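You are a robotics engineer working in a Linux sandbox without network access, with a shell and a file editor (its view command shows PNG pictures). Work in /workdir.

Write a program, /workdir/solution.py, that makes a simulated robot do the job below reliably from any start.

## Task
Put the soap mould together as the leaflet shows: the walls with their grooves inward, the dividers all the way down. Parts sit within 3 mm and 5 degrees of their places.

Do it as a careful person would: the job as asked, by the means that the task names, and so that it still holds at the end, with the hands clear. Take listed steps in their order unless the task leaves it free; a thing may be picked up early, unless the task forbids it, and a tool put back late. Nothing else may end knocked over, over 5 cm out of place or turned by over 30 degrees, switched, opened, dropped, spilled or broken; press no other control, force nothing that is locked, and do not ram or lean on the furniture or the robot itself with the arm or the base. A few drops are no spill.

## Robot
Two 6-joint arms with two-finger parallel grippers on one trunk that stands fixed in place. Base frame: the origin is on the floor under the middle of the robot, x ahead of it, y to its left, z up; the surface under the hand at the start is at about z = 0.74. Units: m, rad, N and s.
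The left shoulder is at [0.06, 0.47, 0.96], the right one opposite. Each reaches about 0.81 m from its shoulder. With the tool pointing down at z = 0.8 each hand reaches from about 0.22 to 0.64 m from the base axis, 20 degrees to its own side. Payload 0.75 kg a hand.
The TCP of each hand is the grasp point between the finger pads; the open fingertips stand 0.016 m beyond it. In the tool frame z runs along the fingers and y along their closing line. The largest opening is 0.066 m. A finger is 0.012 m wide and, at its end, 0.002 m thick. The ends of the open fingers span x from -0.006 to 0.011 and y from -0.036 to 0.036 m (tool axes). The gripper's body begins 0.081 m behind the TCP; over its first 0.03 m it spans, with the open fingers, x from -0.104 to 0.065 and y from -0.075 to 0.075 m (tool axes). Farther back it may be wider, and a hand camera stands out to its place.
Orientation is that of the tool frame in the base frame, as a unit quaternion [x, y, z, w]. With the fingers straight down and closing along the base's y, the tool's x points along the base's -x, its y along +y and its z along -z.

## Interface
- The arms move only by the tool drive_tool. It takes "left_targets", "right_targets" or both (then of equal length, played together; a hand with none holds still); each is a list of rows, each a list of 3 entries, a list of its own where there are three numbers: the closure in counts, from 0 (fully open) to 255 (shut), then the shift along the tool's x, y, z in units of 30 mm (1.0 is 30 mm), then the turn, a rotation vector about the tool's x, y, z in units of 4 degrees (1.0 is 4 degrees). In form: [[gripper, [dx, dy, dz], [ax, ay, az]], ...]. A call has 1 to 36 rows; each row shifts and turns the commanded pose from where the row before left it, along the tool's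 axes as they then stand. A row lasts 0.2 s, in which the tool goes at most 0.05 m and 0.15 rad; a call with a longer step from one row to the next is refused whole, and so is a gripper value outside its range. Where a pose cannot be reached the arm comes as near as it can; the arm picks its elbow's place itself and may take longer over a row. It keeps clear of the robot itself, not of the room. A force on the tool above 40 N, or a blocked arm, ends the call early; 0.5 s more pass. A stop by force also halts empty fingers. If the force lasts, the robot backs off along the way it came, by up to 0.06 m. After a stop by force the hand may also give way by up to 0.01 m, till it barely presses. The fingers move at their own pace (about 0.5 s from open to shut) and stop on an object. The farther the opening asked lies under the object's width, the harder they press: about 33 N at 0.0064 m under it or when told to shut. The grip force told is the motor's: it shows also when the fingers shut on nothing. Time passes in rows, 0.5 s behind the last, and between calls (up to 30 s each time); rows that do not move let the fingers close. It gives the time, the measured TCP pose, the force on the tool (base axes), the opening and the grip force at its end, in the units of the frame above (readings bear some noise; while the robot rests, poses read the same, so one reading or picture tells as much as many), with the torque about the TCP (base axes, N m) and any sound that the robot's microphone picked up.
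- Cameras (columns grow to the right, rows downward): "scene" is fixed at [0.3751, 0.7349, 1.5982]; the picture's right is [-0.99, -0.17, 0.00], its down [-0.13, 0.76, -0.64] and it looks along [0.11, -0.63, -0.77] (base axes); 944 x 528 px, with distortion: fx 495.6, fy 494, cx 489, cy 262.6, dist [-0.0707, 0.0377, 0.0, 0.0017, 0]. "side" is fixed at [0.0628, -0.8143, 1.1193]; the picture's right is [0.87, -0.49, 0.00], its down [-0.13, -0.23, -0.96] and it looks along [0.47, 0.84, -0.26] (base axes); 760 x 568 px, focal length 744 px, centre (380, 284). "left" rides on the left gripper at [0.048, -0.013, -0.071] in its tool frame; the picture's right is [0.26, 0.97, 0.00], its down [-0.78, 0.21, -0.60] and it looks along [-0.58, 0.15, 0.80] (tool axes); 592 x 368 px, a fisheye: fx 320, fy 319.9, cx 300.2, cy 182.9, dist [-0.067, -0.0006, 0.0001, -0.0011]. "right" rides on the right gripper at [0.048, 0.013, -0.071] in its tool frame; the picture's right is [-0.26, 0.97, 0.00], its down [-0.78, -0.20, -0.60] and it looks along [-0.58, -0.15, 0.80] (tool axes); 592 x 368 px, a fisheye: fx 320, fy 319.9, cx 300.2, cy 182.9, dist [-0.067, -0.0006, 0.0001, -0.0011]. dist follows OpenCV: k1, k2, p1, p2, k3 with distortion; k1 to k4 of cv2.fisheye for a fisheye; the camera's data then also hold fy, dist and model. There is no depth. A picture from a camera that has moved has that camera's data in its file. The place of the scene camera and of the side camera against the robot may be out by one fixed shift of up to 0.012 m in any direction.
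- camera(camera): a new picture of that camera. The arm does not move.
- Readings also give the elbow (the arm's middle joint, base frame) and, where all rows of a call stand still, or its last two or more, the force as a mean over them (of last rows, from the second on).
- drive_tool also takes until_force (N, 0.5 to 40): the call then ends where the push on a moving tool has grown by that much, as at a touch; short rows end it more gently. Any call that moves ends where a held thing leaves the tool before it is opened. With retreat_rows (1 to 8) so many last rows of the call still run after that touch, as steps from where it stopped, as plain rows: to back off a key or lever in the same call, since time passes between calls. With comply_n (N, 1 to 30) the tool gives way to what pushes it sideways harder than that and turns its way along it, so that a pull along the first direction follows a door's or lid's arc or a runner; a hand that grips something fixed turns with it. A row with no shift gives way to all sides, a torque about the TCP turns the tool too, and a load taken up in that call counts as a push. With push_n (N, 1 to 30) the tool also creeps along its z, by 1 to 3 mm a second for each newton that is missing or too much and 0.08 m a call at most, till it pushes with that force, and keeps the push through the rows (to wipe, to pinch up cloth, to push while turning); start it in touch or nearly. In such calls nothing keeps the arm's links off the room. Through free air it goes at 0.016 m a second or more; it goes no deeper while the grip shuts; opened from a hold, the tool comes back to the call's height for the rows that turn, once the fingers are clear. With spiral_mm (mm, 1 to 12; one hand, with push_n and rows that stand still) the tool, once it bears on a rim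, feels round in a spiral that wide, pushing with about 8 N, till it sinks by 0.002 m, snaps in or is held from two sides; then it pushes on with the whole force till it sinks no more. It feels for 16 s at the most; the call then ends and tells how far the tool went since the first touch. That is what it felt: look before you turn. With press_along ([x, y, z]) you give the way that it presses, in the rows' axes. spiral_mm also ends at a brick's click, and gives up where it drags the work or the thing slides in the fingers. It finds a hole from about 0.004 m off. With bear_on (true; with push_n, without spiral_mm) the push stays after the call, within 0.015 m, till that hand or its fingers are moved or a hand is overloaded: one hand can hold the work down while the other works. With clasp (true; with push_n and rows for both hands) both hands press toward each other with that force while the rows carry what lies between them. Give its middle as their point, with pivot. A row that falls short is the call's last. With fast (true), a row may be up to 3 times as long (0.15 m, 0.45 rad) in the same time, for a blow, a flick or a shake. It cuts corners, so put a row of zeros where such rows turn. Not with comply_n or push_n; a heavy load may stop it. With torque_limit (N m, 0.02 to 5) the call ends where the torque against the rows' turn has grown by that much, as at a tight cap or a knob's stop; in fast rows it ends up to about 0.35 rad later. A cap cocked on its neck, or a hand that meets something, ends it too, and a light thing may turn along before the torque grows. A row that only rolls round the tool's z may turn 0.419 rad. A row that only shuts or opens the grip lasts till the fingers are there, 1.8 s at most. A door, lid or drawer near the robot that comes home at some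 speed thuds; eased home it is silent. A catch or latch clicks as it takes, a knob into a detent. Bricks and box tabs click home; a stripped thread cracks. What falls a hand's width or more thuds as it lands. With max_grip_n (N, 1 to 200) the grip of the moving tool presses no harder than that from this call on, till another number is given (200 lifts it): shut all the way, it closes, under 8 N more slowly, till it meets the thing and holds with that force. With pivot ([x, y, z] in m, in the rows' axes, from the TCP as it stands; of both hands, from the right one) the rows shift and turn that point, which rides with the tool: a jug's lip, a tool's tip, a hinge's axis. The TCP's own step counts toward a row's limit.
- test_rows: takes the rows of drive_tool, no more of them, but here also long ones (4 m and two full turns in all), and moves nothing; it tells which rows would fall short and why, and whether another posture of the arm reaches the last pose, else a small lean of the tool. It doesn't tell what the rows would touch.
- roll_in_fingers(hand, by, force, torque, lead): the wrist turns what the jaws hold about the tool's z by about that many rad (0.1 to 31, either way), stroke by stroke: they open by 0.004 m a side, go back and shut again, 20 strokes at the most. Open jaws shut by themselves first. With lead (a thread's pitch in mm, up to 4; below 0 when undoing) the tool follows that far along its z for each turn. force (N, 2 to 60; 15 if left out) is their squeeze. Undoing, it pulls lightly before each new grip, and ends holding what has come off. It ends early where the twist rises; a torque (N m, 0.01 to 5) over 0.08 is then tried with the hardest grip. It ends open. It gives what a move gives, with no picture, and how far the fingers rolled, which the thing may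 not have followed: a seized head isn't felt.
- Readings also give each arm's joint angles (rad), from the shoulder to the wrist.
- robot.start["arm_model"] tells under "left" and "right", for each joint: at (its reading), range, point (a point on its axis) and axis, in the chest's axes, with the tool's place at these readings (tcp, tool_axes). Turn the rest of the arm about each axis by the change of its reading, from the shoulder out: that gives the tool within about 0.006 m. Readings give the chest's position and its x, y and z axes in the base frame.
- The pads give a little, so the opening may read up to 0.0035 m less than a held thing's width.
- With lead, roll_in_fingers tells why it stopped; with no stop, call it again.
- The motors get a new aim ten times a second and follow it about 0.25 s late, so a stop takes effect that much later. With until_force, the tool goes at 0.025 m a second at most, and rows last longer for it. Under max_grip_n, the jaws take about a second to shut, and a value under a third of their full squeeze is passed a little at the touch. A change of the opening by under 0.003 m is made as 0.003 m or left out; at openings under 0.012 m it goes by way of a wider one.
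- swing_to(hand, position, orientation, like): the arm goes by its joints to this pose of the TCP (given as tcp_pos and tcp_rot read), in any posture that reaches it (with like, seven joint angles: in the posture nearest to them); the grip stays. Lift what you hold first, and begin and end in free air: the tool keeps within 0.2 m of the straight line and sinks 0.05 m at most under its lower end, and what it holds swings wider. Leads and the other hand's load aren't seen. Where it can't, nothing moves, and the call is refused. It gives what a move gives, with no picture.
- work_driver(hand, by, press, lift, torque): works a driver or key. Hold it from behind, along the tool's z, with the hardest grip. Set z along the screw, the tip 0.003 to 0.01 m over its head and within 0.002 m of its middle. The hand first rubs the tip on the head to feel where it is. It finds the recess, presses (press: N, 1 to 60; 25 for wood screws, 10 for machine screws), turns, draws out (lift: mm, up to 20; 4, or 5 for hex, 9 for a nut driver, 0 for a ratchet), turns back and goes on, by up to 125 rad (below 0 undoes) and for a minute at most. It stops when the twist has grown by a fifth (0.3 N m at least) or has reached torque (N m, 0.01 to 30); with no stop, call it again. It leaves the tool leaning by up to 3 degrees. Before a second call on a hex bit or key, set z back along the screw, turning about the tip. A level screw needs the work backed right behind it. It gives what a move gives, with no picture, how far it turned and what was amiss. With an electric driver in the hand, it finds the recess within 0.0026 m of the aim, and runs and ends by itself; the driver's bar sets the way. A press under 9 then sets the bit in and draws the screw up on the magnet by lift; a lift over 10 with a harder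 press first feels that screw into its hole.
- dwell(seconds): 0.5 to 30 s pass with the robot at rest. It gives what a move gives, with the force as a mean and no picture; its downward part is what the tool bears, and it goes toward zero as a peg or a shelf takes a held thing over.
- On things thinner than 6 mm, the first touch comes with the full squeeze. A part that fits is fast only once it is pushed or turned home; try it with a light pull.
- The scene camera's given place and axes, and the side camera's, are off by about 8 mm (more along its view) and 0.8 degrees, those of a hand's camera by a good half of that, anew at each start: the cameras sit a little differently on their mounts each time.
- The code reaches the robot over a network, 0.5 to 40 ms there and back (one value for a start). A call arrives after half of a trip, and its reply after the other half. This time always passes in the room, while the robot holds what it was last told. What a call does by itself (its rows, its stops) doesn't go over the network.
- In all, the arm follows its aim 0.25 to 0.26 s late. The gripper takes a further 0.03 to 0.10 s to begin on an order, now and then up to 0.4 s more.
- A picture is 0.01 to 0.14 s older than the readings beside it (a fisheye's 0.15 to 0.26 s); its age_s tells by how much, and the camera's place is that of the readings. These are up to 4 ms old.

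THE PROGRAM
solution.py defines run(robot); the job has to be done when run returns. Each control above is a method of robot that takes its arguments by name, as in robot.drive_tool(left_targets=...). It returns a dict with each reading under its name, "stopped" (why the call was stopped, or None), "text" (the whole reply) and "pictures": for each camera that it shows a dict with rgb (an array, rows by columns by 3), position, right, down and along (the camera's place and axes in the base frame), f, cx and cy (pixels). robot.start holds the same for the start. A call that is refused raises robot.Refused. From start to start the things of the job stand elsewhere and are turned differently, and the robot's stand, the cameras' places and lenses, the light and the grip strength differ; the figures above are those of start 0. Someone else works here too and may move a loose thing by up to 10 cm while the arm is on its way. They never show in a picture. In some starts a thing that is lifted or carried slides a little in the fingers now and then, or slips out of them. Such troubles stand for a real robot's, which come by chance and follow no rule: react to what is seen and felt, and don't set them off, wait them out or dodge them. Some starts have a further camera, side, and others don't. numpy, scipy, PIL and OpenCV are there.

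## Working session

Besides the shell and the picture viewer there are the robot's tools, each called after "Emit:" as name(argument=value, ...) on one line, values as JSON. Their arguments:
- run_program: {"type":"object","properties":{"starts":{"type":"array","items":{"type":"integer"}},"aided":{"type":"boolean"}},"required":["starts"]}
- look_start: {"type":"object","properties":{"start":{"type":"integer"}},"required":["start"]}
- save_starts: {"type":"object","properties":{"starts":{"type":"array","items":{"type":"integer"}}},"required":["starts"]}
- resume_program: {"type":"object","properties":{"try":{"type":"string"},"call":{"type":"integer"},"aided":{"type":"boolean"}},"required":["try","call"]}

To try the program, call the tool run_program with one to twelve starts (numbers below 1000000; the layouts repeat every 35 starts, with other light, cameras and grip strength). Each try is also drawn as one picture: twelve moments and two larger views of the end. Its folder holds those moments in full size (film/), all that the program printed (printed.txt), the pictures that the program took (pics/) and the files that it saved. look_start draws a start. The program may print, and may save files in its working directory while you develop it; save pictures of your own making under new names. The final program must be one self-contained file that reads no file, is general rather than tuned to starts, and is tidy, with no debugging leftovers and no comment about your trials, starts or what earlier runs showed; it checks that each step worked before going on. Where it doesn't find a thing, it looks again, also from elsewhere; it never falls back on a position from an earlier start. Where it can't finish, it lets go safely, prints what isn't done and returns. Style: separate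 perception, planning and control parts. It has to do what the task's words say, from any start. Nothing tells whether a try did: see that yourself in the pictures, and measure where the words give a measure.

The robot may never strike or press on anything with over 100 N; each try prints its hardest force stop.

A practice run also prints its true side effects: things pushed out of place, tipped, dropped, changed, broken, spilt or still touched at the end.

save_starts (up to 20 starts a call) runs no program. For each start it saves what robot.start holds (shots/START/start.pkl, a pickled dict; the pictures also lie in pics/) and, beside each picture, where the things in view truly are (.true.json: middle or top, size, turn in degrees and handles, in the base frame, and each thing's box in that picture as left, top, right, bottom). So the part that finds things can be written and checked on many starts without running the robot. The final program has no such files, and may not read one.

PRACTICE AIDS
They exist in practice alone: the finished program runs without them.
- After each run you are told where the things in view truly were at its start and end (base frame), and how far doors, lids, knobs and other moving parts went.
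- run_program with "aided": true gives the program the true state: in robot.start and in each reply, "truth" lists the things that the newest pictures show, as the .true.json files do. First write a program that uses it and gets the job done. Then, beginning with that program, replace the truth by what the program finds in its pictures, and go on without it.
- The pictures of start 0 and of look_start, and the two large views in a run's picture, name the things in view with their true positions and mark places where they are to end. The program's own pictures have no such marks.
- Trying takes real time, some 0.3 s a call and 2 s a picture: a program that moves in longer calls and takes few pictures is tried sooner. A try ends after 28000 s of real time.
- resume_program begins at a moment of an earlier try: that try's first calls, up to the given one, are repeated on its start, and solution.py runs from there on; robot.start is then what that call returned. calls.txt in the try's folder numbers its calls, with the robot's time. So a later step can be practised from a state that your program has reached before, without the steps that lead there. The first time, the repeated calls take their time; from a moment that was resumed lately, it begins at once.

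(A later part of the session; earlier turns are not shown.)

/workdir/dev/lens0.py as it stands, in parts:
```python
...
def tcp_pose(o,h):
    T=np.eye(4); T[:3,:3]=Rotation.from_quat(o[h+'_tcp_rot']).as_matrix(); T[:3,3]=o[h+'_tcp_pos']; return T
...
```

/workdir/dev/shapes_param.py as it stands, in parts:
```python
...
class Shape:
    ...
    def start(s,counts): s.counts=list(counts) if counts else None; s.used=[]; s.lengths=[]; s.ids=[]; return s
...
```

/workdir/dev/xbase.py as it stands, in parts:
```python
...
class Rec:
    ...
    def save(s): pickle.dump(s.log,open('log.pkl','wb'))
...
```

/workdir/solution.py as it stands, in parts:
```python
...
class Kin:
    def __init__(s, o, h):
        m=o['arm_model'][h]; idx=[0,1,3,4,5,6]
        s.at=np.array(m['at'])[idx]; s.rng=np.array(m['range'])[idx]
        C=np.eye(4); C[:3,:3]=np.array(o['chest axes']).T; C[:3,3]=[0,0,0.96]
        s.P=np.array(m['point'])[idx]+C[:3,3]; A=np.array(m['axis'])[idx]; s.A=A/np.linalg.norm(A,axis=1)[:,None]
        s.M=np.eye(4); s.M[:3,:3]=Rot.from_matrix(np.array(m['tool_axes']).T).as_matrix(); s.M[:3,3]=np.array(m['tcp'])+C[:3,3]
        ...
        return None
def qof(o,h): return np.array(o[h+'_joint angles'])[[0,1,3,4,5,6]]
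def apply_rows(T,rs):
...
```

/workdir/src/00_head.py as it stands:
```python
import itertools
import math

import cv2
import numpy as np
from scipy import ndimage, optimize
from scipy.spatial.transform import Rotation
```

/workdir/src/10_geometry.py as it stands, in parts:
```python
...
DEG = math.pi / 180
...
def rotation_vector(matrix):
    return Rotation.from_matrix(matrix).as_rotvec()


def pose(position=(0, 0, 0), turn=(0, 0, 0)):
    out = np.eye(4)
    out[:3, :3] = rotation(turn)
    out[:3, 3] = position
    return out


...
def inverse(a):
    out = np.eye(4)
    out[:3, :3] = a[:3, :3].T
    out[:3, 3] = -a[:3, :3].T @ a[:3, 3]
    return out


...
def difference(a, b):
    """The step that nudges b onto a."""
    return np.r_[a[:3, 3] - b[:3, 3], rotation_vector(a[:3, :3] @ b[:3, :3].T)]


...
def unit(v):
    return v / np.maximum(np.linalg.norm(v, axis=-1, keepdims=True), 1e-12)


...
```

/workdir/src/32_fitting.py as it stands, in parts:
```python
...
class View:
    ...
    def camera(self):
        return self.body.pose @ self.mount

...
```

View /workdir/v/m.png

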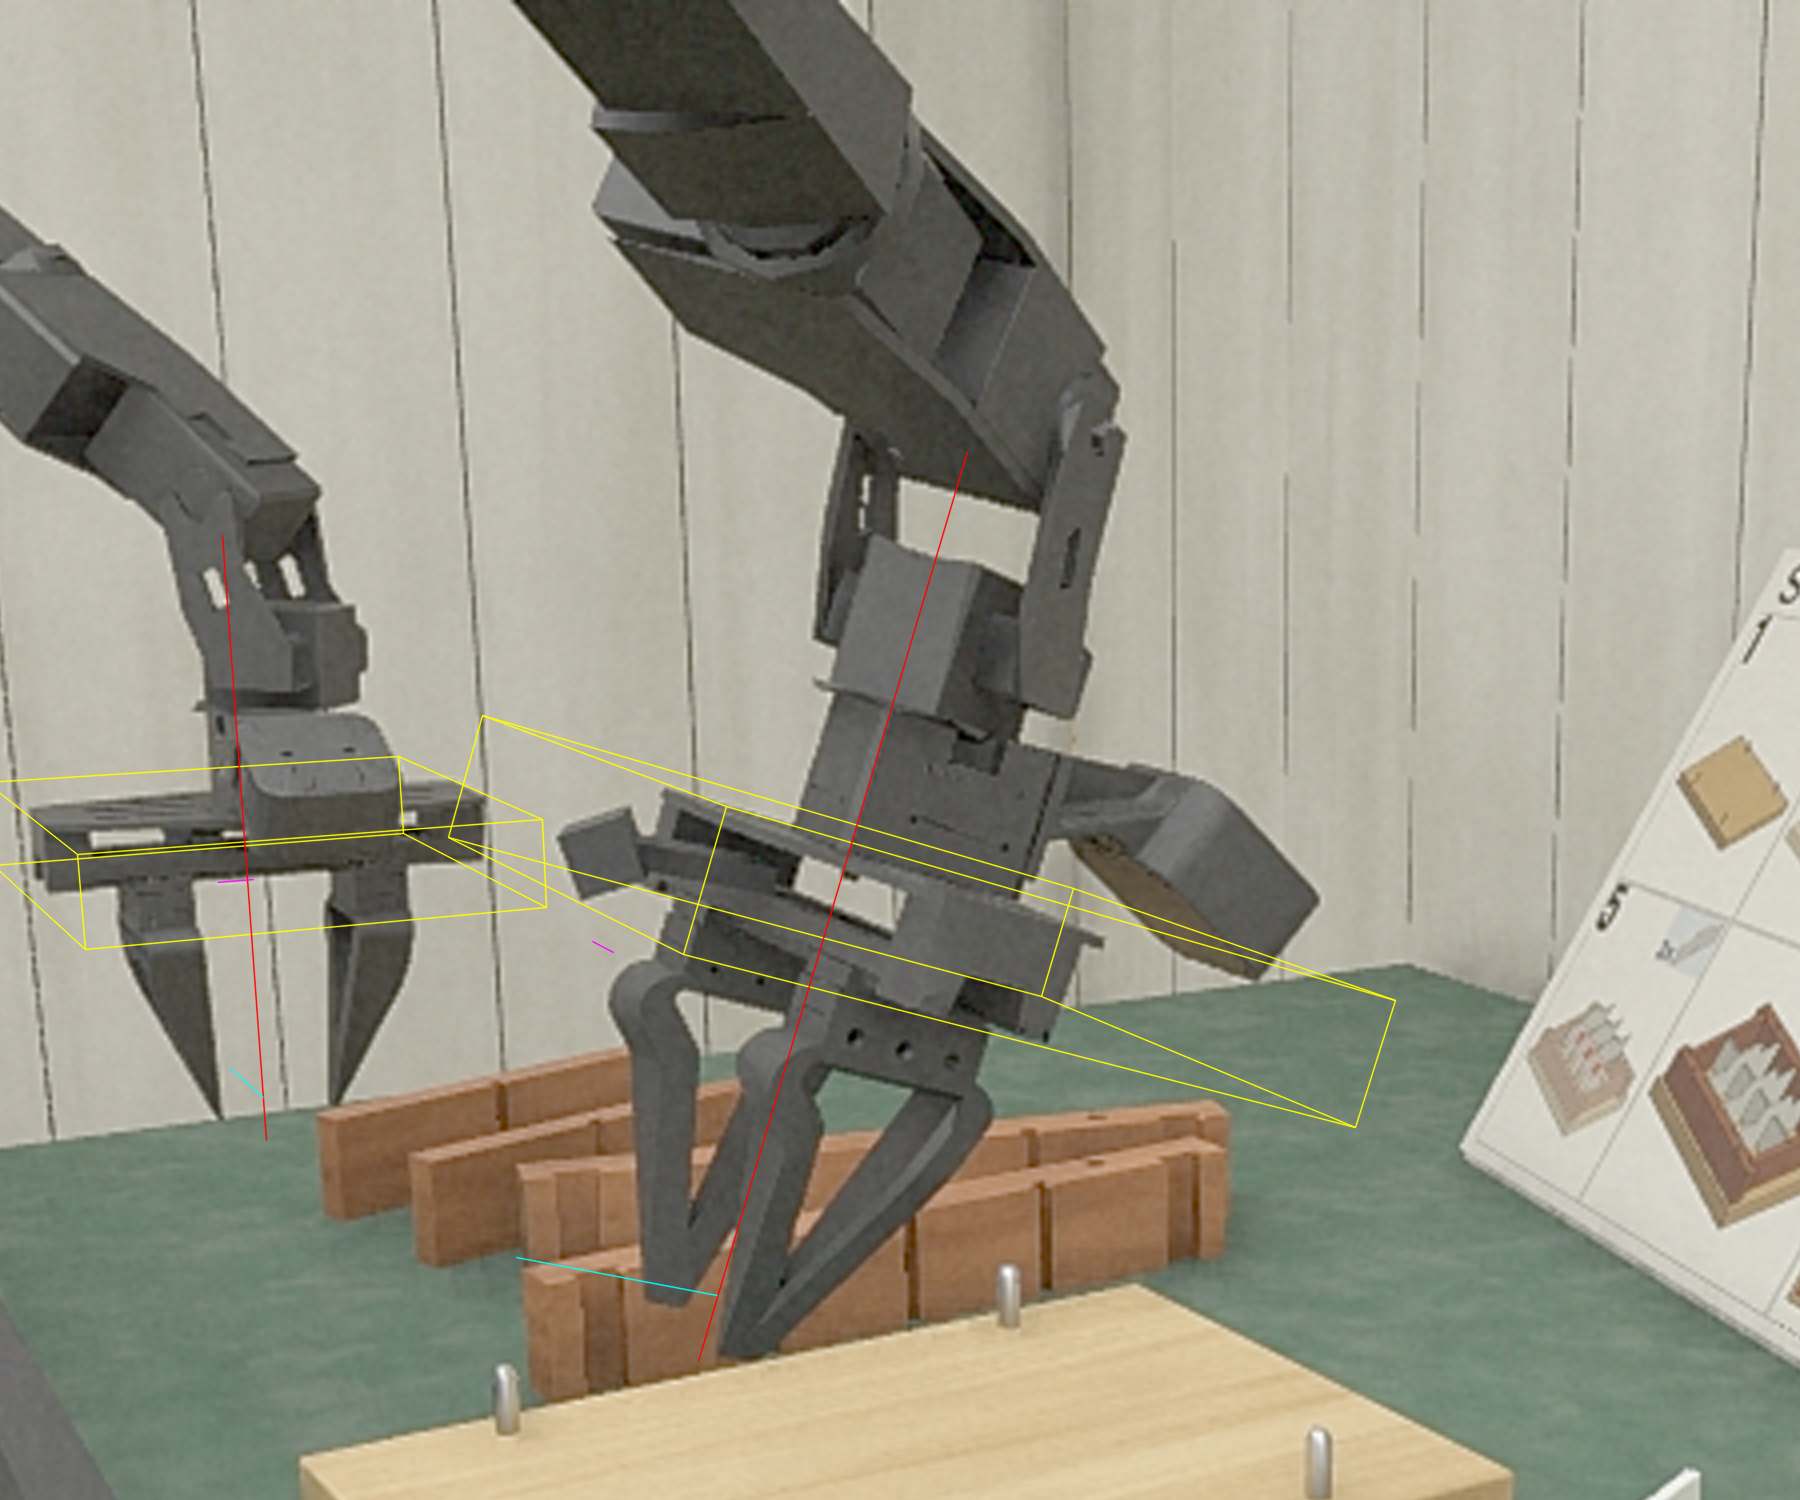

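```bash
cd /workdir; cat > src/22_arm.py <<'E'
# ============================================================================
# Models: the arms
# ============================================================================

def about_y(angle):
    c, s, zero = np.cos(angle), np.sin(angle), np.zeros_like(angle)
    return np.moveaxis(np.array([[c, zero, s], [zero, zero + 1, zero], [-s, zero, c]]), (0, 1), (-2, -1))


def about_z(angle):
    c, s, zero = np.cos(angle), np.sin(angle), np.zeros_like(angle)
    return np.moveaxis(np.array([[c, -s, zero], [s, c, zero], [zero, zero, zero + 1]]), (0, 1), (-2, -1))


class Arm:
    """Kinematics of one arm: waist, shoulder, elbow, forearm roll, wrist pitch and tool roll.

    All methods take stacks of postures or poses as well as single ones."""

    JOINTS = [0, 1, 3, 4, 5, 6]         # their places among the readings

    def __init__(self, name, start):
        model = start["arm_model"][name]
        at, points = np.array(model["at"]), np.array(model["point"])
        self.name = name
        self.side = 1 if name == "left" else -1
        sense = np.sign(model["axis"][0][2])
        self.sense = np.array([sense, 1, 1, sense, 1, sense])
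        self.low, self.high = np.array(model["range"])[self.JOINTS].T
        self.shoulder = points[1] + start["chest position"]
        self.upper = (points[3] - points[1]) @ about_z(sense * at[0]) @ about_y(at[1])
        self.forearm = np.linalg.norm(points[5] - points[3])
        self.hand = np.linalg.norm(model["tcp"] - points[5])

    def posture(self, readings):
        return np.array(readings[self.name + "_joint angles"])[self.JOINTS] * self.sense

    def links(self, posture):
        """The elbow, the wrist and the tool's pose."""
        q = np.moveaxis(np.asarray(posture, float), -1, 0)
        upper = about_z(q[0]) @ about_y(q[1])
        fore = upper @ about_y(q[2])
        elbow = self.shoulder + upper @ self.upper
        wrist = elbow + self.forearm * fore[..., 2]
        tool = np.zeros(q.shape[1:] + (4, 4))
        tool[..., :3, :3] = fore @ about_z(q[3]) @ about_y(q[4]) @ about_z(q[5])
        tool[..., :3, 3] = wrist + self.hand * tool[..., :3, 2]
        tool[..., 3, 3] = 1
        return elbow, wrist, tool

    def tool(self, posture):
        return self.links(posture)[2]

    def solve(self, tool):
        """The elbow-up posture for a pose of the tool; not a number where it is out of reach."""
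        x, y, z = np.moveaxis(tool[..., :3, 3] - self.hand * tool[..., :3, 2] - self.shoulder, -1, 0)
        out, upper, kink = np.hypot(x, y), np.linalg.norm(self.upper), math.atan2(self.upper[0], self.upper[2])
        cosine = (out ** 2 + z ** 2 - upper ** 2 - self.forearm ** 2) / (2 * upper * self.forearm)
        bend = np.arccos(np.where(np.abs(cosine) < 1, cosine, np.nan))
        waist, elbow = np.arctan2(y, x), bend + kink
        shoulder = np.arctan2(out, z) - kink - np.arctan2(self.forearm * np.sin(bend), upper + self.forearm * cosine)
        rest = np.swapaxes(about_z(waist) @ about_y(shoulder + elbow), -1, -2) @ tool[..., :3, :3]
        return np.stack([waist, shoulder, elbow, np.arctan2(rest[..., 1, 2], rest[..., 0, 2]),
                         np.arccos(np.clip(rest[..., 2, 2], -1, 1)), np.arctan2(rest[..., 2, 1], -rest[..., 2, 0])], -1)

    def ease(self, posture):
        """How far a posture is from the joints' stops and from stretched joints, in radians; -1 out of reach."""
        low = np.maximum(self.low, [-9, -9, 0.45, -1.9, 0.1, -9])
        high = np.minimum(self.high, [9, 9, 9, 1.9, 9, 9])
        return np.nan_to_num(np.minimum(posture - low, high - posture).min(-1), nan=-1.0)
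E
cat > dev/x5.py <<'E'
def jrows(A,q0,q1,g,n=None,rate=0.12):
    n=n or max(1,int(np.ceil(max(np.abs(q1-q0).max()/rate*1.0, np.linalg.norm(A.tool(q0)[:3,3]-A.tool(q1)[:3,3])/0.03, np.linalg.norm(difference(A.tool(q0),A.tool(q1))[3:])/0.11))))
    T=A.tool(np.linspace(q0,q1,n+1)); out=[]
    for a,b in zip(T,T[1:]):
        d=inverse(a)@b; out.append([g,(d[:3,3]/0.03).tolist(),(rotation_vector(d[:3,:3])/(4*DEG)).tolist()])
    return out
class H:
    def __init__(s,r,h): s.r=r; s.h=h; s.A=Arm(h,r.start); s.aim=s.A.posture(r.start); s.g=0
    def to(s,q,n=None,still=0):
        rs=jrows(s.A,s.aim,q,s.g,n)+[[s.g,[0,0,0],[0,0,0]]]*still
        for i in range(0,len(rs),36):
            o=s.r.drive_tool(**{s.h+'_targets':rs[i:i+36]})
            if o['stopped']: print('STOP',o['stopped'])
        s.aim=q.copy(); s.r.log[-1][1]['aim']=q.copy(); return s.A.posture(o)
def tp(p,yaw=0,tilt=0):
    return pose(p,(0,0,yaw*DEG))@pose(turn=(0,-tilt*DEG,0))@pose(turn=(0,np.pi,0))
def run(robot):
    r=Rec(robot)
    try:
        hs={h:H(r,h) for h in ('left','right')}
        b=[t for t in robot.start['truth'] if 'base' in t['name']][0]; c=np.array(b['centre'])
        rng=np.random.default_rng(1)
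        for h,o in (('left','right'),('right','left')):
            X=hs[h]; Y=hs[o]; Y.to(Y.A.solve(tp([0.3,0.5*Y.A.side,1.0])))
            poses=[]
            while len(poses)<14:
                yaw=rng.uniform(-180,180); tilt=rng.uniform(-25,40); T=tp([0,0,0],yaw,tilt)
                d=T[:3,:3]@unit(np.array([-0.42,0,1])); D=rng.uniform(0.24,0.36)
                T[:3,3]=c+rng.uniform(-.04,.04,3)*[1,1,0]-d*D-T[:3,:3]@[0.048,0,-0.071]
                q=X.A.solve(T)
                if X.A.ease(q)>0.15 and T[2,3]>0.89 and T[0,3]<0.6: poses.append(q)
            poses.sort(key=lambda q:q[5])
            for q in poses:
                up=X.aim.copy(); up[1]-=0.12; X.to(up); up=q.copy(); up[1]-=0.12; X.to(up)
                X.to(q,still=1); r.camera(camera=h)
        X=hs['left']; hs['right'].to(hs['right'].A.solve(tp([0.3,-0.5,1.0])))
        q0=X.A.solve(tp([0.42,0.0,0.9],0,30)); X.to(q0)
        for sign in (1,-1,1):
            for k in range(12):
                q=X.aim+sign*np.array([2,6,3,2.5,2.5,2.5])*1e-3; m=X.to(q,1); print(sign,np.round((q-q0)*1000,1),np.round((q-m)*1000,1))
    finally: r.save()
E
cat src/00_head.py src/10_geometry.py src/22_arm.py > solution.py; sed -n 1,13p dev/xbase.py >> solution.py; cat dev/x5.py >> solution.py
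cat > /tmp/t.py <<'E'
exec(open('dev/pre.py').read()); exec(open('src/22_arm.py').read())
for s in (0,3,9):
    o=pickle.load(open(f'shots/{s}/start.pkl','rb'))
    for h in ('left','right'):
        A=Arm(h,o); q=A.posture(o); print(difference(A.tool(q),tcp_pose(o,h))*1000, A.solve(A.tool(q))-q, A.ease(q))
E
python3 /tmp/t.py; sed -n 1,13p dev/xbase.py | tail -3
```

```text
[-0.016 -0.133  0.247 -1.921 -1.439  0.   ] [ 0.  0.  0.  0. -0.  0.] 0.71011
[-0.244  0.129 -0.842 -2.426  1.291  2.001] [ 0.  0.  0.  0. -0.  0.] 0.5321100000000001
[-0.21   0.476  0.     1.137  2.028  0.048] [ 0.  0.  0.  0. -0.  0.] 0.5651100000000002
[-0.465  0.508 -0.122 -0.887  1.152 -0.002] [-0.  0.  0. -0. -0. -0.] 0.6791100000000001
[ 0.553  0.06  -0.043  1.973  1.698  0.001] [ 0.  0.  0.  0. -0.  0.] 0.6721100000000002
[ 0.251 -0.159  0.672  2.343  0.221 -1.008] [-0.  0.  0. -0. -0. -0.] 0.6911100000000001
            return o
        return f
    def save(s): pickle.dump(s.log,open('log.pkl','wb'))
```

Emit:
run_program(starts=[1,2,4,6,9], aided=true)

```text
start 1: the program ran to its end; ended at 159 s after 152 calls; force stops 0; side effects: none; picture: runs/007_start1/film.png
truly, at the start (base frame, m): soap mould base middle [0.489, -0.142, 0.765], turned 5.0 degrees; long side wall middle [0.533, 0.071, 0.762], turned -165.0 degrees; short end wall middle [0.534, 0.235, 0.762], turned -171.0 degrees; long side wall middle [0.521, 0.155, 0.762], turned 3.0 degrees; short end wall middle [0.454, 0.37, 0.762], turned 80.0 degrees; long divider middle [0.472, -0.381, 0.768], turned 16.0 degrees; short divider middle [0.485, -0.425, 0.777], turned 16.0 degrees; short divider middle [0.497, -0.469, 0.777], turned 16.0 degrees; short divider middle [0.509, -0.514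, 0.777], turned 16.0 degrees; divider rack middle [0.491, -0.447, 0.754], turned -74.0 degrees
truly, at the end (base frame, m): soap mould base middle [0.489, -0.142, 0.765], turned 5.0 degrees; long side wall middle [0.533, 0.071, 0.762], turned -165.0 degrees; short end wall middle [0.534, 0.235, 0.762], turned -171.0 degrees; long side wall middle [0.521, 0.155, 0.762], turned 3.0 degrees; short end wall middle [0.454, 0.37, 0.762], turned 80.0 degrees; long divider middle [0.472, -0.381, 0.768], turned 16.0 degrees; short divider middle [0.485, -0.425, 0.777], turned 16.0 degrees; short divider middle [0.497, -0.469, 0.777], turned 16.0 degrees; short divider middle [0.509, -0.514, 0.777], turned 16.0 degrees; divider rack middle [0.491, -0.447, 0.754], turned -74.0 degrees; leaflet middle [0.87, -0.007, 0.873], turned -78.0 degrees
1 [2.  6.  3.  2.5 2.5 2.5] [ 2.  17.  -7.2  0.4 -3.3  4.9]
1 [ 4. 12.  6.  5.  5.  5.] [ 4.  13.  -2.2  1.9 -2.8  5.4]
1 [ 6.  18.   9.   7.5  7.5  7.5] [ 4.  12.   0.8  4.4 -3.3  3.9]
1 [ 8. 24. 12. 10. 10. 10.] [ 6.  13.   4.8  4.9 -4.8  1.4]
1 [10.  30.  15.  12.5 12.5 12.5] [ 4.  12.   7.8  2.4 -5.3  1.9]
1 [12. 36. 18. 15. 15. 15.] [ 5.  14.  10.8 -1.1 -2.8  3.4]
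1 [14.  42.  21.  17.5 17.5 17.5] [ 1.  15.  12.8  3.4 -2.3 -1.1]
1 [16. 48. 24. 20. 20. 20.] [ 2.  18.   6.8  3.9 -1.8 -2.6]
1 [18.  54.  27.  22.5 22.5 22.5] [ 2.  17.   5.8  3.4 -0.3 -3.1]
1 [20. 60. 30. 25. 25. 25.] [ 4.  17.   0.8 -1.1  3.2 -0.6]
1 [22.  66.  33.  27.5 27.5 27.5] [ 2.  20.   1.8  1.4  4.7 -3.1]
1 [24. 72. 36. 30. 30. 30.] [ 1.  17.   2.8  3.9  3.2 -0.6]
-1 [22.  66.  33.  27.5 27.5 27.5] [-1.   9.  -0.2  1.4 -2.3 -3.1]
-1 [20. 60. 30. 25. 25. 25.] [-1.   3.  -3.2 -1.1 -4.8 -0.6]
-1 [18.  54.  27.  22.5 22.5 22.5] [-3.  -3.  -2.2 -0.6 -7.3 -3.1]
-1 [16. 48. 24. 20. 20. 20.] [-4.  -9.   1.8 -3.1  0.2 -5.6]
-1 [14.  42.  21.  17.5 17.5 17.5] [ -4.  -15.    3.8   1.4  -9.3  -8.1]
-1 [12. 36. 18. 15. 15. 15.] [ -4.  -21.    0.8  -1.1  -4.8  -3.6]
-1 [10.  30.  15.  12.5 12.5 12.5] [ -4.  -25.    7.8   3.4  -9.3  -8.1]
-1 [ 8. 24. 12. 10. 10. 10.] [ -1.  -31.   10.8  -0.1 -12.8  -0.6]
-1 [ 6.  18.   9.   7.5  7.5  7.5] [ -1.  -37.    7.8  -2.6  -7.3  -3.1]
-1 [ 4. 12.  6.  5.  5.  5.] [ -2.  -41.    5.8  -4.1  -9.8  -3.6]
-1 [2.  6.  3.  2.5 2.5 2.5] [ -4.  -40.    4.8   0.4 -10.3  -8.1]
-1 [0. 0. 0. 0. 0. 0.] [ -4.  -43.   12.8   3.9 -12.8 -10.6]
1 [2.  6.  3.  2.5 2.5 2.5] [ -2.  -37.   16.8   4.4 -10.3  -6.1]
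1 [ 4. 12.  6.  5.  5.  5.] [ -0.  -29.   14.8   6.9  -2.8  -3.6]
1 [ 6.  18.   9.   7.5  7.5  7.5] [  2.  -23.    8.8   4.4  -1.3  -1.1]
1 [ 8. 24. 12. 10. 10. 10.] [  2.  -17.    3.8   0.9   1.2   1.4]
1 [10.  30.  15.  12.5 12.5 12.5] [  4.  -11.    6.8   3.4  -3.3  -1.1]
1 [12. 36. 18. 15. 15. 15.] [ 3.  -5.   9.8  4.9 -0.8 -0.6]
1 [14.  42.  21.  17.5 17.5 17.5] [ 3.   1.   3.8  1.4  1.7 -0.1]
1 [16. 48. 24. 20. 20. 20.] [ 2.   7.   6.8  3.9  2.2 -4.6]
1 [18.  54.  27.  22.5 22.5 22.5] [ 2.  11.   9.8  5.4 -4.3 -7.1]
1 [20. 60. 30. 25. 25. 25.] [ 2.  17.   0.8  1.9  3.2 -4.6]
1 [22.  66.  33.  27.5 27.5 27.5] [ 2.  13.   3.8  4.4 -2.3 -2.1]
1 [24. 72. 36. 30. 30. 30.] [ 1.  15.   6.8  5.9  0.2 -0.6]

start 2: the program ran to its end; ended at 156 s after 152 calls; force stops 0; side effects: none; picture: runs/007_start2/film.png
truly, at the start (base frame, m): soap mould base middle [0.548, -0.056, 0.765], turned 172.0 degrees; long side wall middle [0.526, 0.213, 0.762], turned 9.0 degrees; short end wall middle [0.569, 0.333, 0.762], turned 1.0 degrees; long side wall middle [0.577, 0.386, 0.762], turned -3.0 degrees; short end wall middle [0.43, 0.52, 0.762], turned 2.0 degrees; long divider middle [0.516, -0.276, 0.768], turned 15.0 degrees; short divider middle [0.527, -0.32, 0.777], turned 15.0 degrees; short divider middle [0.539, -0.365, 0.777], turned 15.0 degrees; short divider middle [0.55, -0.409, 0.777], turned 15.0 degrees; divider rack middle [0.533, -0.342, 0.754], turned -75.0 degrees
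truly, at the end (base frame, m): soap mould base middle [0.548, -0.056, 0.765], turned 172.0 degrees; long side wall middle [0.526, 0.213, 0.762], turned 9.0 degrees; short end wall middle [0.569, 0.333, 0.762], turned 1.0 degrees; long side wall middle [0.577, 0.386, 0.762], turned -3.0 degrees; short end wall middle [0.43, 0.52, 0.762], turned 2.0 degrees; long divider middle [0.516, -0.276, 0.768], turned 15.0 degrees; short divider middle [0.527, -0.32, 0.777], turned 15.0 degrees; short divider middle [0.539, -0.365, 0.777], turned 15.0 degrees; short divider middle [0.55, -0.409, 0.777], turned 15.0 degrees; divider rack middle [0.533, -0.342, 0.754], turned -75.0 degrees; leaflet middle [0.864, 0.053, 0.873], turned -85.0 degrees
1 [2.  6.  3.  2.5 2.5 2.5] [ 2.6  8.   7.3 -4.7 -9.5  7.8]
1 [ 4. 12.  6.  5.  5.  5.] [ 4.6  7.   8.3 -0.2 -7.   3.3]
1 [ 6.  18.   9.   7.5  7.5  7.5] [ 5.6  8.  11.3  4.3 -7.5  3.8]
1 [ 8. 24. 12. 10. 10. 10.] [ 3.6 14.   5.3 -0.2 -4.   6.3]
1 [10.  30.  15.  12.5 12.5 12.5] [ 3.6 11.   6.3  2.3 -2.5  5.8]
1 [12. 36. 18. 15. 15. 15.] [ 2.6 10.   9.3  0.8 -2.   4.3]
1 [14.  42.  21.  17.5 17.5 17.5] [ 2.6 11.  11.3  3.3 -1.5  3.8]
1 [16. 48. 24. 20. 20. 20.] [ 2.6  6.  14.3 -1.2 -6.   4.3]
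1 [18.  54.  27.  22.5 22.5 22.5] [ 3.6 12.   8.3 -0.7 -3.5  6.8]
1 [20. 60. 30. 25. 25. 25.] [ 3.6 10.   9.3  1.8 -3.   7.3]
1 [22.  66.  33.  27.5 27.5 27.5] [ 3.6 10.  12.3  4.3 -3.5  2.8]
1 [24. 72. 36. 30. 30. 30.] [ 3.6  9.  12.3 -1.2 -3.   5.3]
-1 [22.  66.  33.  27.5 27.5 27.5] [ 1.6  3.   9.3 -0.7 -7.5 -0.2]
-1 [20. 60. 30. 25. 25. 25.] [-0.4 -4.   6.3 -3.2 -6.  -0.7]
-1 [18.  54.  27.  22.5 22.5 22.5] [ -2.4 -10.    3.3  -3.7  -8.5  -3.2]
-1 [16. 48. 24. 20. 20. 20.] [ -2.4 -16.    5.3  -3.2  -9.   -4.7]
-1 [14.  42.  21.  17.5 17.5 17.5] [ -0.4 -22.    5.3  -3.7 -11.5  -1.2]
-1 [12. 36. 18. 15. 15. 15.] [ -2.4 -27.    4.3  -1.2 -13.   -0.7]
-1 [10.  30.  15.  12.5 12.5 12.5] [ -3.4 -33.    3.3  -1.7  -9.5  -5.2]
-1 [ 8. 24. 12. 10. 10. 10.] [ -3.4 -37.    2.3  -0.2 -11.   -1.7]
-1 [ 6.  18.   9.   7.5  7.5  7.5] [ -3.4 -36.   -0.7   0.3 -11.5  -4.2]
-1 [ 4. 12.  6.  5.  5.  5.] [ -3.4 -38.    3.3   1.8 -12.   -5.7]
-1 [2.  6.  3.  2.5 2.5 2.5] [ -0.4 -36.    3.3   0.3 -11.5  -2.2]
-1 [0. 0. 0. 0. 0. 0.] [ -0.4 -33.    2.3  -0.2  -8.   -1.7]
1 [2.  6.  3.  2.5 2.5 2.5] [  1.6 -25.    5.3  -0.7  -5.5   0.8]
1 [ 4. 12.  6.  5.  5.  5.] [  1.6 -19.    8.3   1.8  -3.    3.3]
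1 [ 6.  18.   9.   7.5  7.5  7.5] [ -0.4 -13.    9.3   2.3  -0.5   3.8]
1 [ 8. 24. 12. 10. 10. 10.] [ 1.6 -7.   9.3  2.8 -4.   3.3]
1 [10.  30.  15.  12.5 12.5 12.5] [ 2.6 -1.   6.3  2.3 -2.5  5.8]
1 [12. 36. 18. 15. 15. 15.] [ 2.6  5.   8.3  0.8 -2.   4.3]
1 [14.  42.  21.  17.5 17.5 17.5] [ 4.6 11.   5.3 -3.7 -1.5  6.8]
1 [16. 48. 24. 20. 20. 20.] [ 2.6 13.   7.3 -1.2  1.   8.3]
1 [18.  54.  27.  22.5 22.5 22.5] [ 3.6 11.   4.3 -0.7 -5.5  3.8]
1 [20. 60. 30. 25. 25. 25.] [ 3.6  6.   7.3  1.8 -4.   2.3]
1 [22.  66.  33.  27.5 27.5 27.5] [ 3.6 12.   2.3 -2.7 -1.5  4.8]
1 [24. 72. 36. 30. 30. 30.] [ 3.6 13.   5.3 -1.2  1.   4.3]

start 4: the program ran to its end; ended at 164 s after 152 calls; force stops 0; side effects: none; picture: runs/007_start4/film.png
truly, at the start (base frame, m): soap mould base middle [0.518, -0.081, 0.765], turned 162.0 degrees; long side wall middle [0.596, 0.128, 0.762], turned 5.0 degrees; short end wall middle [0.46, 0.266, 0.762], turned 30.0 degrees; long side wall middle [0.495, 0.187, 0.762], turned 0.0 degrees; short end wall middle [0.437, 0.428, 0.762], turned 141.0 degrees; long divider middle [0.509, -0.359, 0.768], turned 21.0 degrees; short divider middle [0.526, -0.402, 0.777], turned 21.0 degrees; short divider middle [0.542, -0.446, 0.777], turned 21.0 degrees; short divider middle [0.558, -0.489, 0.777], turned 21.0 degrees; divider rack middle [0.534, -0.424, 0.754], turned -69.0 degrees
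truly, at the end (base frame, m): soap mould base middle [0.518, -0.081, 0.765], turned 162.0 degrees; long side wall middle [0.596, 0.128, 0.762], turned 5.0 degrees; short end wall middle [0.46, 0.266, 0.762], turned 30.0 degrees; long side wall middle [0.495, 0.187, 0.762], turned 0.0 degrees; short end wall middle [0.437, 0.428, 0.762], turned 141.0 degrees; long divider middle [0.509, -0.359, 0.768], turned 21.0 degrees; short divider middle [0.526, -0.402, 0.777], turned 21.0 degrees; short divider middle [0.542, -0.446, 0.777], turned 21.0 degrees; short divider middle [0.558, -0.489, 0.777], turned 21.0 degrees; divider rack middle [0.534, -0.424, 0.754], turned -69.0 degrees
1 [2.  6.  3.  2.5 2.5 2.5] [-4.2  8.7  6.2  0.2 -2.3 -3.7]
1 [ 4. 12.  6.  5.  5.  5.] [-2.2  7.7  9.2  2.7 -2.8 -1.2]
1 [ 6.  18.   9.   7.5  7.5  7.5] [-0.2  4.7 12.2  2.2 -4.3  1.3]
1 [ 8. 24. 12. 10. 10. 10.] [-1.2 10.7  6.2  0.7  0.2  3.8]
1 [10.  30.  15.  12.5 12.5 12.5] [-1.2  2.7  9.2  3.2 -6.3 -4.7]
1 [12. 36. 18. 15. 15. 15.] [-1.2  5.7 12.2  5.7 -5.8 -2.2]
1 [14.  42.  21.  17.5 17.5 17.5] [-0.2  6.7 15.2  1.2 -3.3  0.3]
1 [16. 48. 24. 20. 20. 20.] [-0.2  5.7 18.2  3.7 -5.8 -2.2]
1 [18.  54.  27.  22.5 22.5 22.5] [-0.2  5.7 14.2 -1.8 -3.3  0.3]
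1 [20. 60. 30. 25. 25. 25.] [-0.2  4.7 15.2  1.7 -2.8 -0.2]
1 [22.  66.  33.  27.5 27.5 27.5] [-1.2  5.7 15.2  4.2 -1.3 -1.7]
1 [24. 72. 36. 30. 30. 30.] [ 0.8  8.7 11.2 -0.3  1.2  0.8]
-1 [22.  66.  33.  27.5 27.5 27.5] [-1.2  2.7  8.2 -2.8 -3.3 -1.7]
-1 [20. 60. 30. 25. 25. 25.] [-3.2 -3.3  5.2 -1.3 -7.8 -4.2]
-1 [18.  54.  27.  22.5 22.5 22.5] [-3.2 -9.3  2.2 -3.8 -6.3  0.3]
-1 [16. 48. 24. 20. 20. 20.] [ -4.2 -15.3   7.2  -1.3  -8.8  -2.2]
-1 [14.  42.  21.  17.5 17.5 17.5] [ -4.2 -21.3   8.2   0.2  -3.3  -6.7]
-1 [12. 36. 18. 15. 15. 15.] [ -4.2 -27.3   7.2  -1.3  -8.8  -5.2]
-1 [10.  30.  15.  12.5 12.5 12.5] [ -4.2 -33.3  16.2   0.2 -11.3  -7.7]
-1 [ 8. 24. 12. 10. 10. 10.] [ -5.2 -39.3  15.2   0.7 -13.8  -7.2]
-1 [ 6.  18.   9.   7.5  7.5  7.5] [ -1.2 -38.3  13.2  -1.8 -11.3  -0.7]
-1 [ 4. 12.  6.  5.  5.  5.] [ -3.2 -39.3  10.2  -0.3 -13.8  -5.2]
-1 [2.  6.  3.  2.5 2.5 2.5] [ -4.2 -35.3   7.2  -2.8  -5.3  -3.7]
-1 [0. 0. 0. 0. 0. 0.] [ -2.2 -41.3   8.2  -2.3  -7.8  -6.2]
1 [2.  6.  3.  2.5 2.5 2.5] [ -0.2 -31.3  11.2   0.2  -5.3  -3.7]
1 [ 4. 12.  6.  5.  5.  5.] [ -0.2 -25.3  14.2   2.7  -1.8  -1.2]
1 [ 6.  18.   9.   7.5  7.5  7.5] [ -0.2 -19.3  12.2   2.2   0.7   1.3]
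1 [ 8. 24. 12. 10. 10. 10.] [  1.8 -13.3  13.2   2.7   0.2  -0.2]
1 [10.  30.  15.  12.5 12.5 12.5] [ 0.8 -7.3 11.2  2.2  2.7  2.3]
1 [12. 36. 18. 15. 15. 15.] [-1.2 -1.3 14.2  4.7 -1.8 -2.2]
1 [14.  42.  21.  17.5 17.5 17.5] [-0.2  4.7 11.2  1.2 -3.3  0.3]
1 [16. 48. 24. 20. 20. 20.] [ 1.8  6.7 11.2 -3.3 -0.8  2.8]
1 [18.  54.  27.  22.5 22.5 22.5] [-0.2  5.7 14.2 -0.8 -1.3  0.3]
1 [20. 60. 30. 25. 25. 25.] [-0.2  3.7 15.2  1.7 -0.8 -0.2]
1 [22.  66.  33.  27.5 27.5 27.5] [-3.2  7.7 15.2  4.2 -1.3 -2.7]
1 [24. 72. 36. 30. 30. 30.] [-3.2  6.7 12.2  1.7 -0.8 -4.2]

start 6: the program ran to its end; ended at 161 s after 152 calls; force stops 0; side effects: none; picture: runs/007_start6/film.png
truly, at the start (base frame, m): soap mould base middle [0.477, -0.034, 0.765], turned 166.0 degrees; long side wall middle [0.503, 0.184, 0.762], turned -4.0 degrees; short end wall middle [0.627, 0.305, 0.762], turned 2.0 degrees; long side wall middle [0.616, 0.249, 0.762], turned -5.0 degrees; short end wall middle [0.425, 0.338, 0.762], turned -161.0 degrees; long divider middle [0.46, -0.221, 0.768], turned -7.0 degrees; short divider middle [0.454, -0.267, 0.777], turned -7.0 degrees; short divider middle [0.449, -0.313, 0.777], turned -7.0 degrees; short divider middle [0.443, -0.358, 0.777], turned -7.0 degrees; divider rack middle [0.452, -0.29, 0.754], turned -97.0 degrees
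truly, at the end (base frame, m): soap mould base middle [0.477, -0.034, 0.765], turned 166.0 degrees; long side wall middle [0.503, 0.184, 0.762], turned -4.0 degrees; short end wall middle [0.627, 0.305, 0.762], turned 2.0 degrees; long side wall middle [0.616, 0.249, 0.762], turned -5.0 degrees; short end wall middle [0.425, 0.338, 0.762], turned -161.0 degrees; long divider middle [0.46, -0.221, 0.768], turned -7.0 degrees; short divider middle [0.454, -0.267, 0.777], turned -7.0 degrees; short divider middle [0.449, -0.313, 0.777], turned -7.0 degrees; short divider middle [0.443, -0.358, 0.777], turned -7.0 degrees; divider rack middle [0.452, -0.29, 0.754], turned -97.0 degrees; leaflet middle [0.791, -0.105, 0.873], turned -97.0 degrees
1 [2.  6.  3.  2.5 2.5 2.5] [ 2.8  4.   9.5  7.2 -9.1 -1.6]
1 [ 4. 12.  6.  5.  5.  5.] [ 3.8  5.  12.5  9.7 -9.6 -5.1]
1 [ 6.  18.   9.   7.5  7.5  7.5] [ 1.8  8.  15.5 11.2 -7.1 -3.6]
1 [ 8. 24. 12. 10. 10. 10.] [ 0.8  5.  15.5  9.7 -8.6 -3.1]
1 [10.  30.  15.  12.5 12.5 12.5] [ 2.8  9.  12.5  7.2 -8.1 -2.6]
1 [12. 36. 18. 15. 15. 15.] [ 2.8  5.  14.5  5.7 -8.6 -0.1]
1 [14.  42.  21.  17.5 17.5 17.5] [ 2.8  6.  17.5  5.2 -6.1  2.4]
1 [16. 48. 24. 20. 20. 20.] [ 2.8  6.  14.5  2.7 -3.6  4.9]
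1 [18.  54.  27.  22.5 22.5 22.5] [ 1.8  5.  16.5  6.2 -5.1 -1.6]
1 [20. 60. 30. 25. 25. 25.] [ 3.8  6.  17.5  3.7 -3.6  0.9]
1 [22.  66.  33.  27.5 27.5 27.5] [ 1.8  7.  11.5  6.2 -1.1 -2.6]
1 [24. 72. 36. 30. 30. 30.] [ 3.8  9.  11.5  1.7  1.4 -0.1]
-1 [22.  66.  33.  27.5 27.5 27.5] [  0.8   2.   13.5   6.2 -12.1 -11.6]
-1 [20. 60. 30. 25. 25. 25.] [ -1.2  -6.   10.5   7.7 -10.6 -14.1]
-1 [18.  54.  27.  22.5 22.5 22.5] [ -2.2 -12.    7.5   3.2  -5.1  -6.6]
-1 [16. 48. 24. 20. 20. 20.] [ -2.2 -16.    4.5   0.7  -7.6  -4.1]
-1 [14.  42.  21.  17.5 17.5 17.5] [ -0.2 -22.    6.5  -1.8 -10.1  -0.6]
-1 [12. 36. 18. 15. 15. 15.] [ -2.2 -28.    5.5  -2.3  -5.6  -3.1]
-1 [10.  30.  15.  12.5 12.5 12.5] [ -1.2 -34.    2.5  -3.8  -6.1  -0.6]
-1 [ 8. 24. 12. 10. 10. 10.] [ -1.2 -40.    8.5   0.7  -8.6  -3.1]
-1 [ 6.  18.   9.   7.5  7.5  7.5] [ -1.2 -45.   10.5   2.2 -11.1  -5.6]
-1 [ 4. 12.  6.  5.  5.  5.] [ -0.2 -42.   10.5   1.7 -11.6  -6.1]
-1 [2.  6.  3.  2.5 2.5 2.5] [ -2.2 -43.    9.5   0.2 -14.1  -5.6]
-1 [0. 0. 0. 0. 0. 0.] [ -2.2 -45.   15.5   3.7 -16.6  -6.1]
1 [2.  6.  3.  2.5 2.5 2.5] [  1.8 -37.   16.5   7.2  -9.1  -1.6]
1 [ 4. 12.  6.  5.  5.  5.] [  1.8 -31.   19.5   9.7  -6.6   0.9]
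1 [ 6.  18.   9.   7.5  7.5  7.5] [  1.8 -24.   15.5   9.2  -6.1  -0.6]
1 [ 8. 24. 12. 10. 10. 10.] [  3.8 -18.   18.5   6.7  -8.6  -0.1]
1 [10.  30.  15.  12.5 12.5 12.5] [  3.8 -12.   11.5   3.2  -6.1   1.4]
1 [12. 36. 18. 15. 15. 15.] [ 0.8 -6.  12.5  5.7 -3.6 -0.1]
1 [14.  42.  21.  17.5 17.5 17.5] [ 2.8  0.  15.5  8.2 -6.1 -0.6]
1 [16. 48. 24. 20. 20. 20.] [ 1.8  6.  14.5  9.7 -3.6  1.9]
1 [18.  54.  27.  22.5 22.5 22.5] [ 1.8  5.  17.5  6.2 -5.1  2.4]
1 [20. 60. 30. 25. 25. 25.] [ 1.8  6.  12.5  3.7 -2.6 -2.1]
1 [22.  66.  33.  27.5 27.5 27.5] [ 1.8  5.  15.5  6.2 -3.1 -2.6]
1 [24. 72. 36. 30. 30. 30.] [ 2.8  8.  16.5  6.7 -5.6 -6.1]

start 9: the program ran to its end; ended at 163 s after 152 calls; force stops 0; side effects: none; picture: runs/007_start9/film.png
truly, at the start (base frame, m): soap mould base middle [0.486, -0.023, 0.765], turned -16.0 degrees; long side wall middle [0.55, 0.185, 0.762], turned 0.0 degrees; short end wall middle [0.477, 0.295, 0.762], turned -9.0 degrees; long side wall middle [0.57, 0.239, 0.762], turned -3.0 degrees; short end wall middle [0.45, 0.416, 0.762], turned -35.0 degrees; long divider middle [0.433, -0.331, 0.768], turned 34.0 degrees; short divider middle [0.458, -0.369, 0.777], turned 34.0 degrees; short divider middle [0.484, -0.407, 0.777], turned 34.0 degrees; short divider middle [0.509, -0.446, 0.777], turned 34.0 degrees; divider rack middle [0.471, -0.388, 0.754], turned -56.0 degrees
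truly, at the end (base frame, m): soap mould base middle [0.486, -0.023, 0.765], turned -16.0 degrees; long side wall middle [0.55, 0.185, 0.762], turned 0.0 degrees; short end wall middle [0.477, 0.295, 0.762], turned -9.0 degrees; long side wall middle [0.57, 0.239, 0.762], turned -3.0 degrees; short end wall middle [0.45, 0.416, 0.762], turned -35.0 degrees; long divider middle [0.433, -0.331, 0.768], turned 34.0 degrees; short divider middle [0.458, -0.369, 0.777], turned 34.0 degrees; short divider middle [0.484, -0.407, 0.777], turned 34.0 degrees; short divider middle [0.509, -0.446, 0.777], turned 34.0 degrees; divider rack middle [0.471, -0.388, 0.754], turned -56.0 degrees
1 [2.  6.  3.  2.5 2.5 2.5] [-2.4  1.1  7.6  2.5 -8.  -4.5]
1 [ 4. 12.  6.  5.  5.  5.] [-0.4  2.1  8.6  2.  -3.5  0. ]
1 [ 6.  18.   9.   7.5  7.5  7.5] [ 1.6  4.1 11.6 -1.5 -3.   2.5]
1 [ 8. 24. 12. 10. 10. 10.] [ 3.6  5.1 14.6 -2.  -0.5  3. ]
1 [10.  30.  15.  12.5 12.5 12.5] [ 3.6  4.1 15.6  0.5 -5.  -1.5]
1 [12. 36. 18. 15. 15. 15.] [ 4.6  7.1 13.6 -1.  -2.5  3. ]
1 [14.  42.  21.  17.5 17.5 17.5] [ 2.6  6.1 11.6  0.5 -0.  -0.5]
1 [16. 48. 24. 20. 20. 20.] [ 4.6 10.1  5.6 -1.   2.5  2. ]
1 [18.  54.  27.  22.5 22.5 22.5] [ 3.6  7.1  4.6 -0.5  1.   3.5]
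1 [20. 60. 30. 25. 25. 25.] [ 3.6  8.1  4.6 -3.  -1.5  4. ]
1 [22.  66.  33.  27.5 27.5 27.5] [ 3.6 10.1  7.6 -0.5  1.   2.5]
1 [24. 72. 36. 30. 30. 30.] [ 3.6  8.1 10.6 -0.   1.5  2. ]
-1 [22.  66.  33.  27.5 27.5 27.5] [ 1.6  2.1  7.6 -0.5 -4.  -3.5]
-1 [20. 60. 30. 25. 25. 25.] [-0.4 -3.9  4.6  2.  -6.5 -6. ]
-1 [18.  54.  27.  22.5 22.5 22.5] [-2.4 -9.9  1.6 -0.5 -6.  -3.5]
-1 [16. 48. 24. 20. 20. 20.] [ -4.4 -15.9   1.6  -3.   -6.5  -5. ]
-1 [14.  42.  21.  17.5 17.5 17.5] [ -4.4 -21.9   2.6   0.5  -7.   -1.5]
-1 [12. 36. 18. 15. 15. 15.] [ -4.4 -27.9   2.6  -1.   -2.5  -4. ]
-1 [10.  30.  15.  12.5 12.5 12.5] [ -4.4 -33.9   1.6   0.5  -7.   -1.5]
-1 [ 8. 24. 12. 10. 10. 10.] [ -5.4 -34.9   2.6  -0.   -2.5  -4. ]
-1 [ 6.  18.   9.   7.5  7.5  7.5] [ -3.4 -35.9   0.6  -1.5  -5.    0.5]
-1 [ 4. 12.  6.  5.  5.  5.] [ -3.4 -36.9   4.6  -2.   -5.5  -2. ]
-1 [2.  6.  3.  2.5 2.5 2.5] [ -2.4 -38.9   1.6  -2.5  -8.    0.5]
-1 [0. 0. 0. 0. 0. 0.] [ -2.4 -39.9   2.6  -3.  -10.5  -4. ]
1 [2.  6.  3.  2.5 2.5 2.5] [ -0.4 -31.9   7.6  -0.5  -6.   -1.5]
1 [ 4. 12.  6.  5.  5.  5.] [  1.6 -25.9  10.6  -2.   -3.5   3. ]
1 [ 6.  18.   9.   7.5  7.5  7.5] [  3.6 -19.9  11.6  -1.5  -5.    2.5]
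1 [ 8. 24. 12. 10. 10. 10.] [  5.6 -13.9   9.6   1.   -2.5   5. ]
1 [10.  30.  15.  12.5 12.5 12.5] [ 2.6 -7.9 12.6  3.5 -0.   1.5]
1 [12. 36. 18. 15. 15. 15.] [ 4.6 -1.9 11.6  1.   0.5  3. ]
1 [14.  42.  21.  17.5 17.5 17.5] [ 4.6  4.1 11.6  1.5 -2.  -1.5]
1 [16. 48. 24. 20. 20. 20.] [ 2.6  3.1 14.6  3.  -1.5  1. ]
1 [18.  54.  27.  22.5 22.5 22.5] [ 3.6  9.1  8.6  1.5 -0.   3.5]
1 [20. 60. 30. 25. 25. 25.] [ 3.6  3.1 11.6  2.  -4.5 -3. ]
1 [22.  66.  33.  27.5 27.5 27.5] [ 1.6  7.1  9.6 -0.5 -2.  -0.5]
1 [24. 72. 36. 30. 30. 30.] [ 2.6  8.1  8.6 -1.   1.5  2. ]
```

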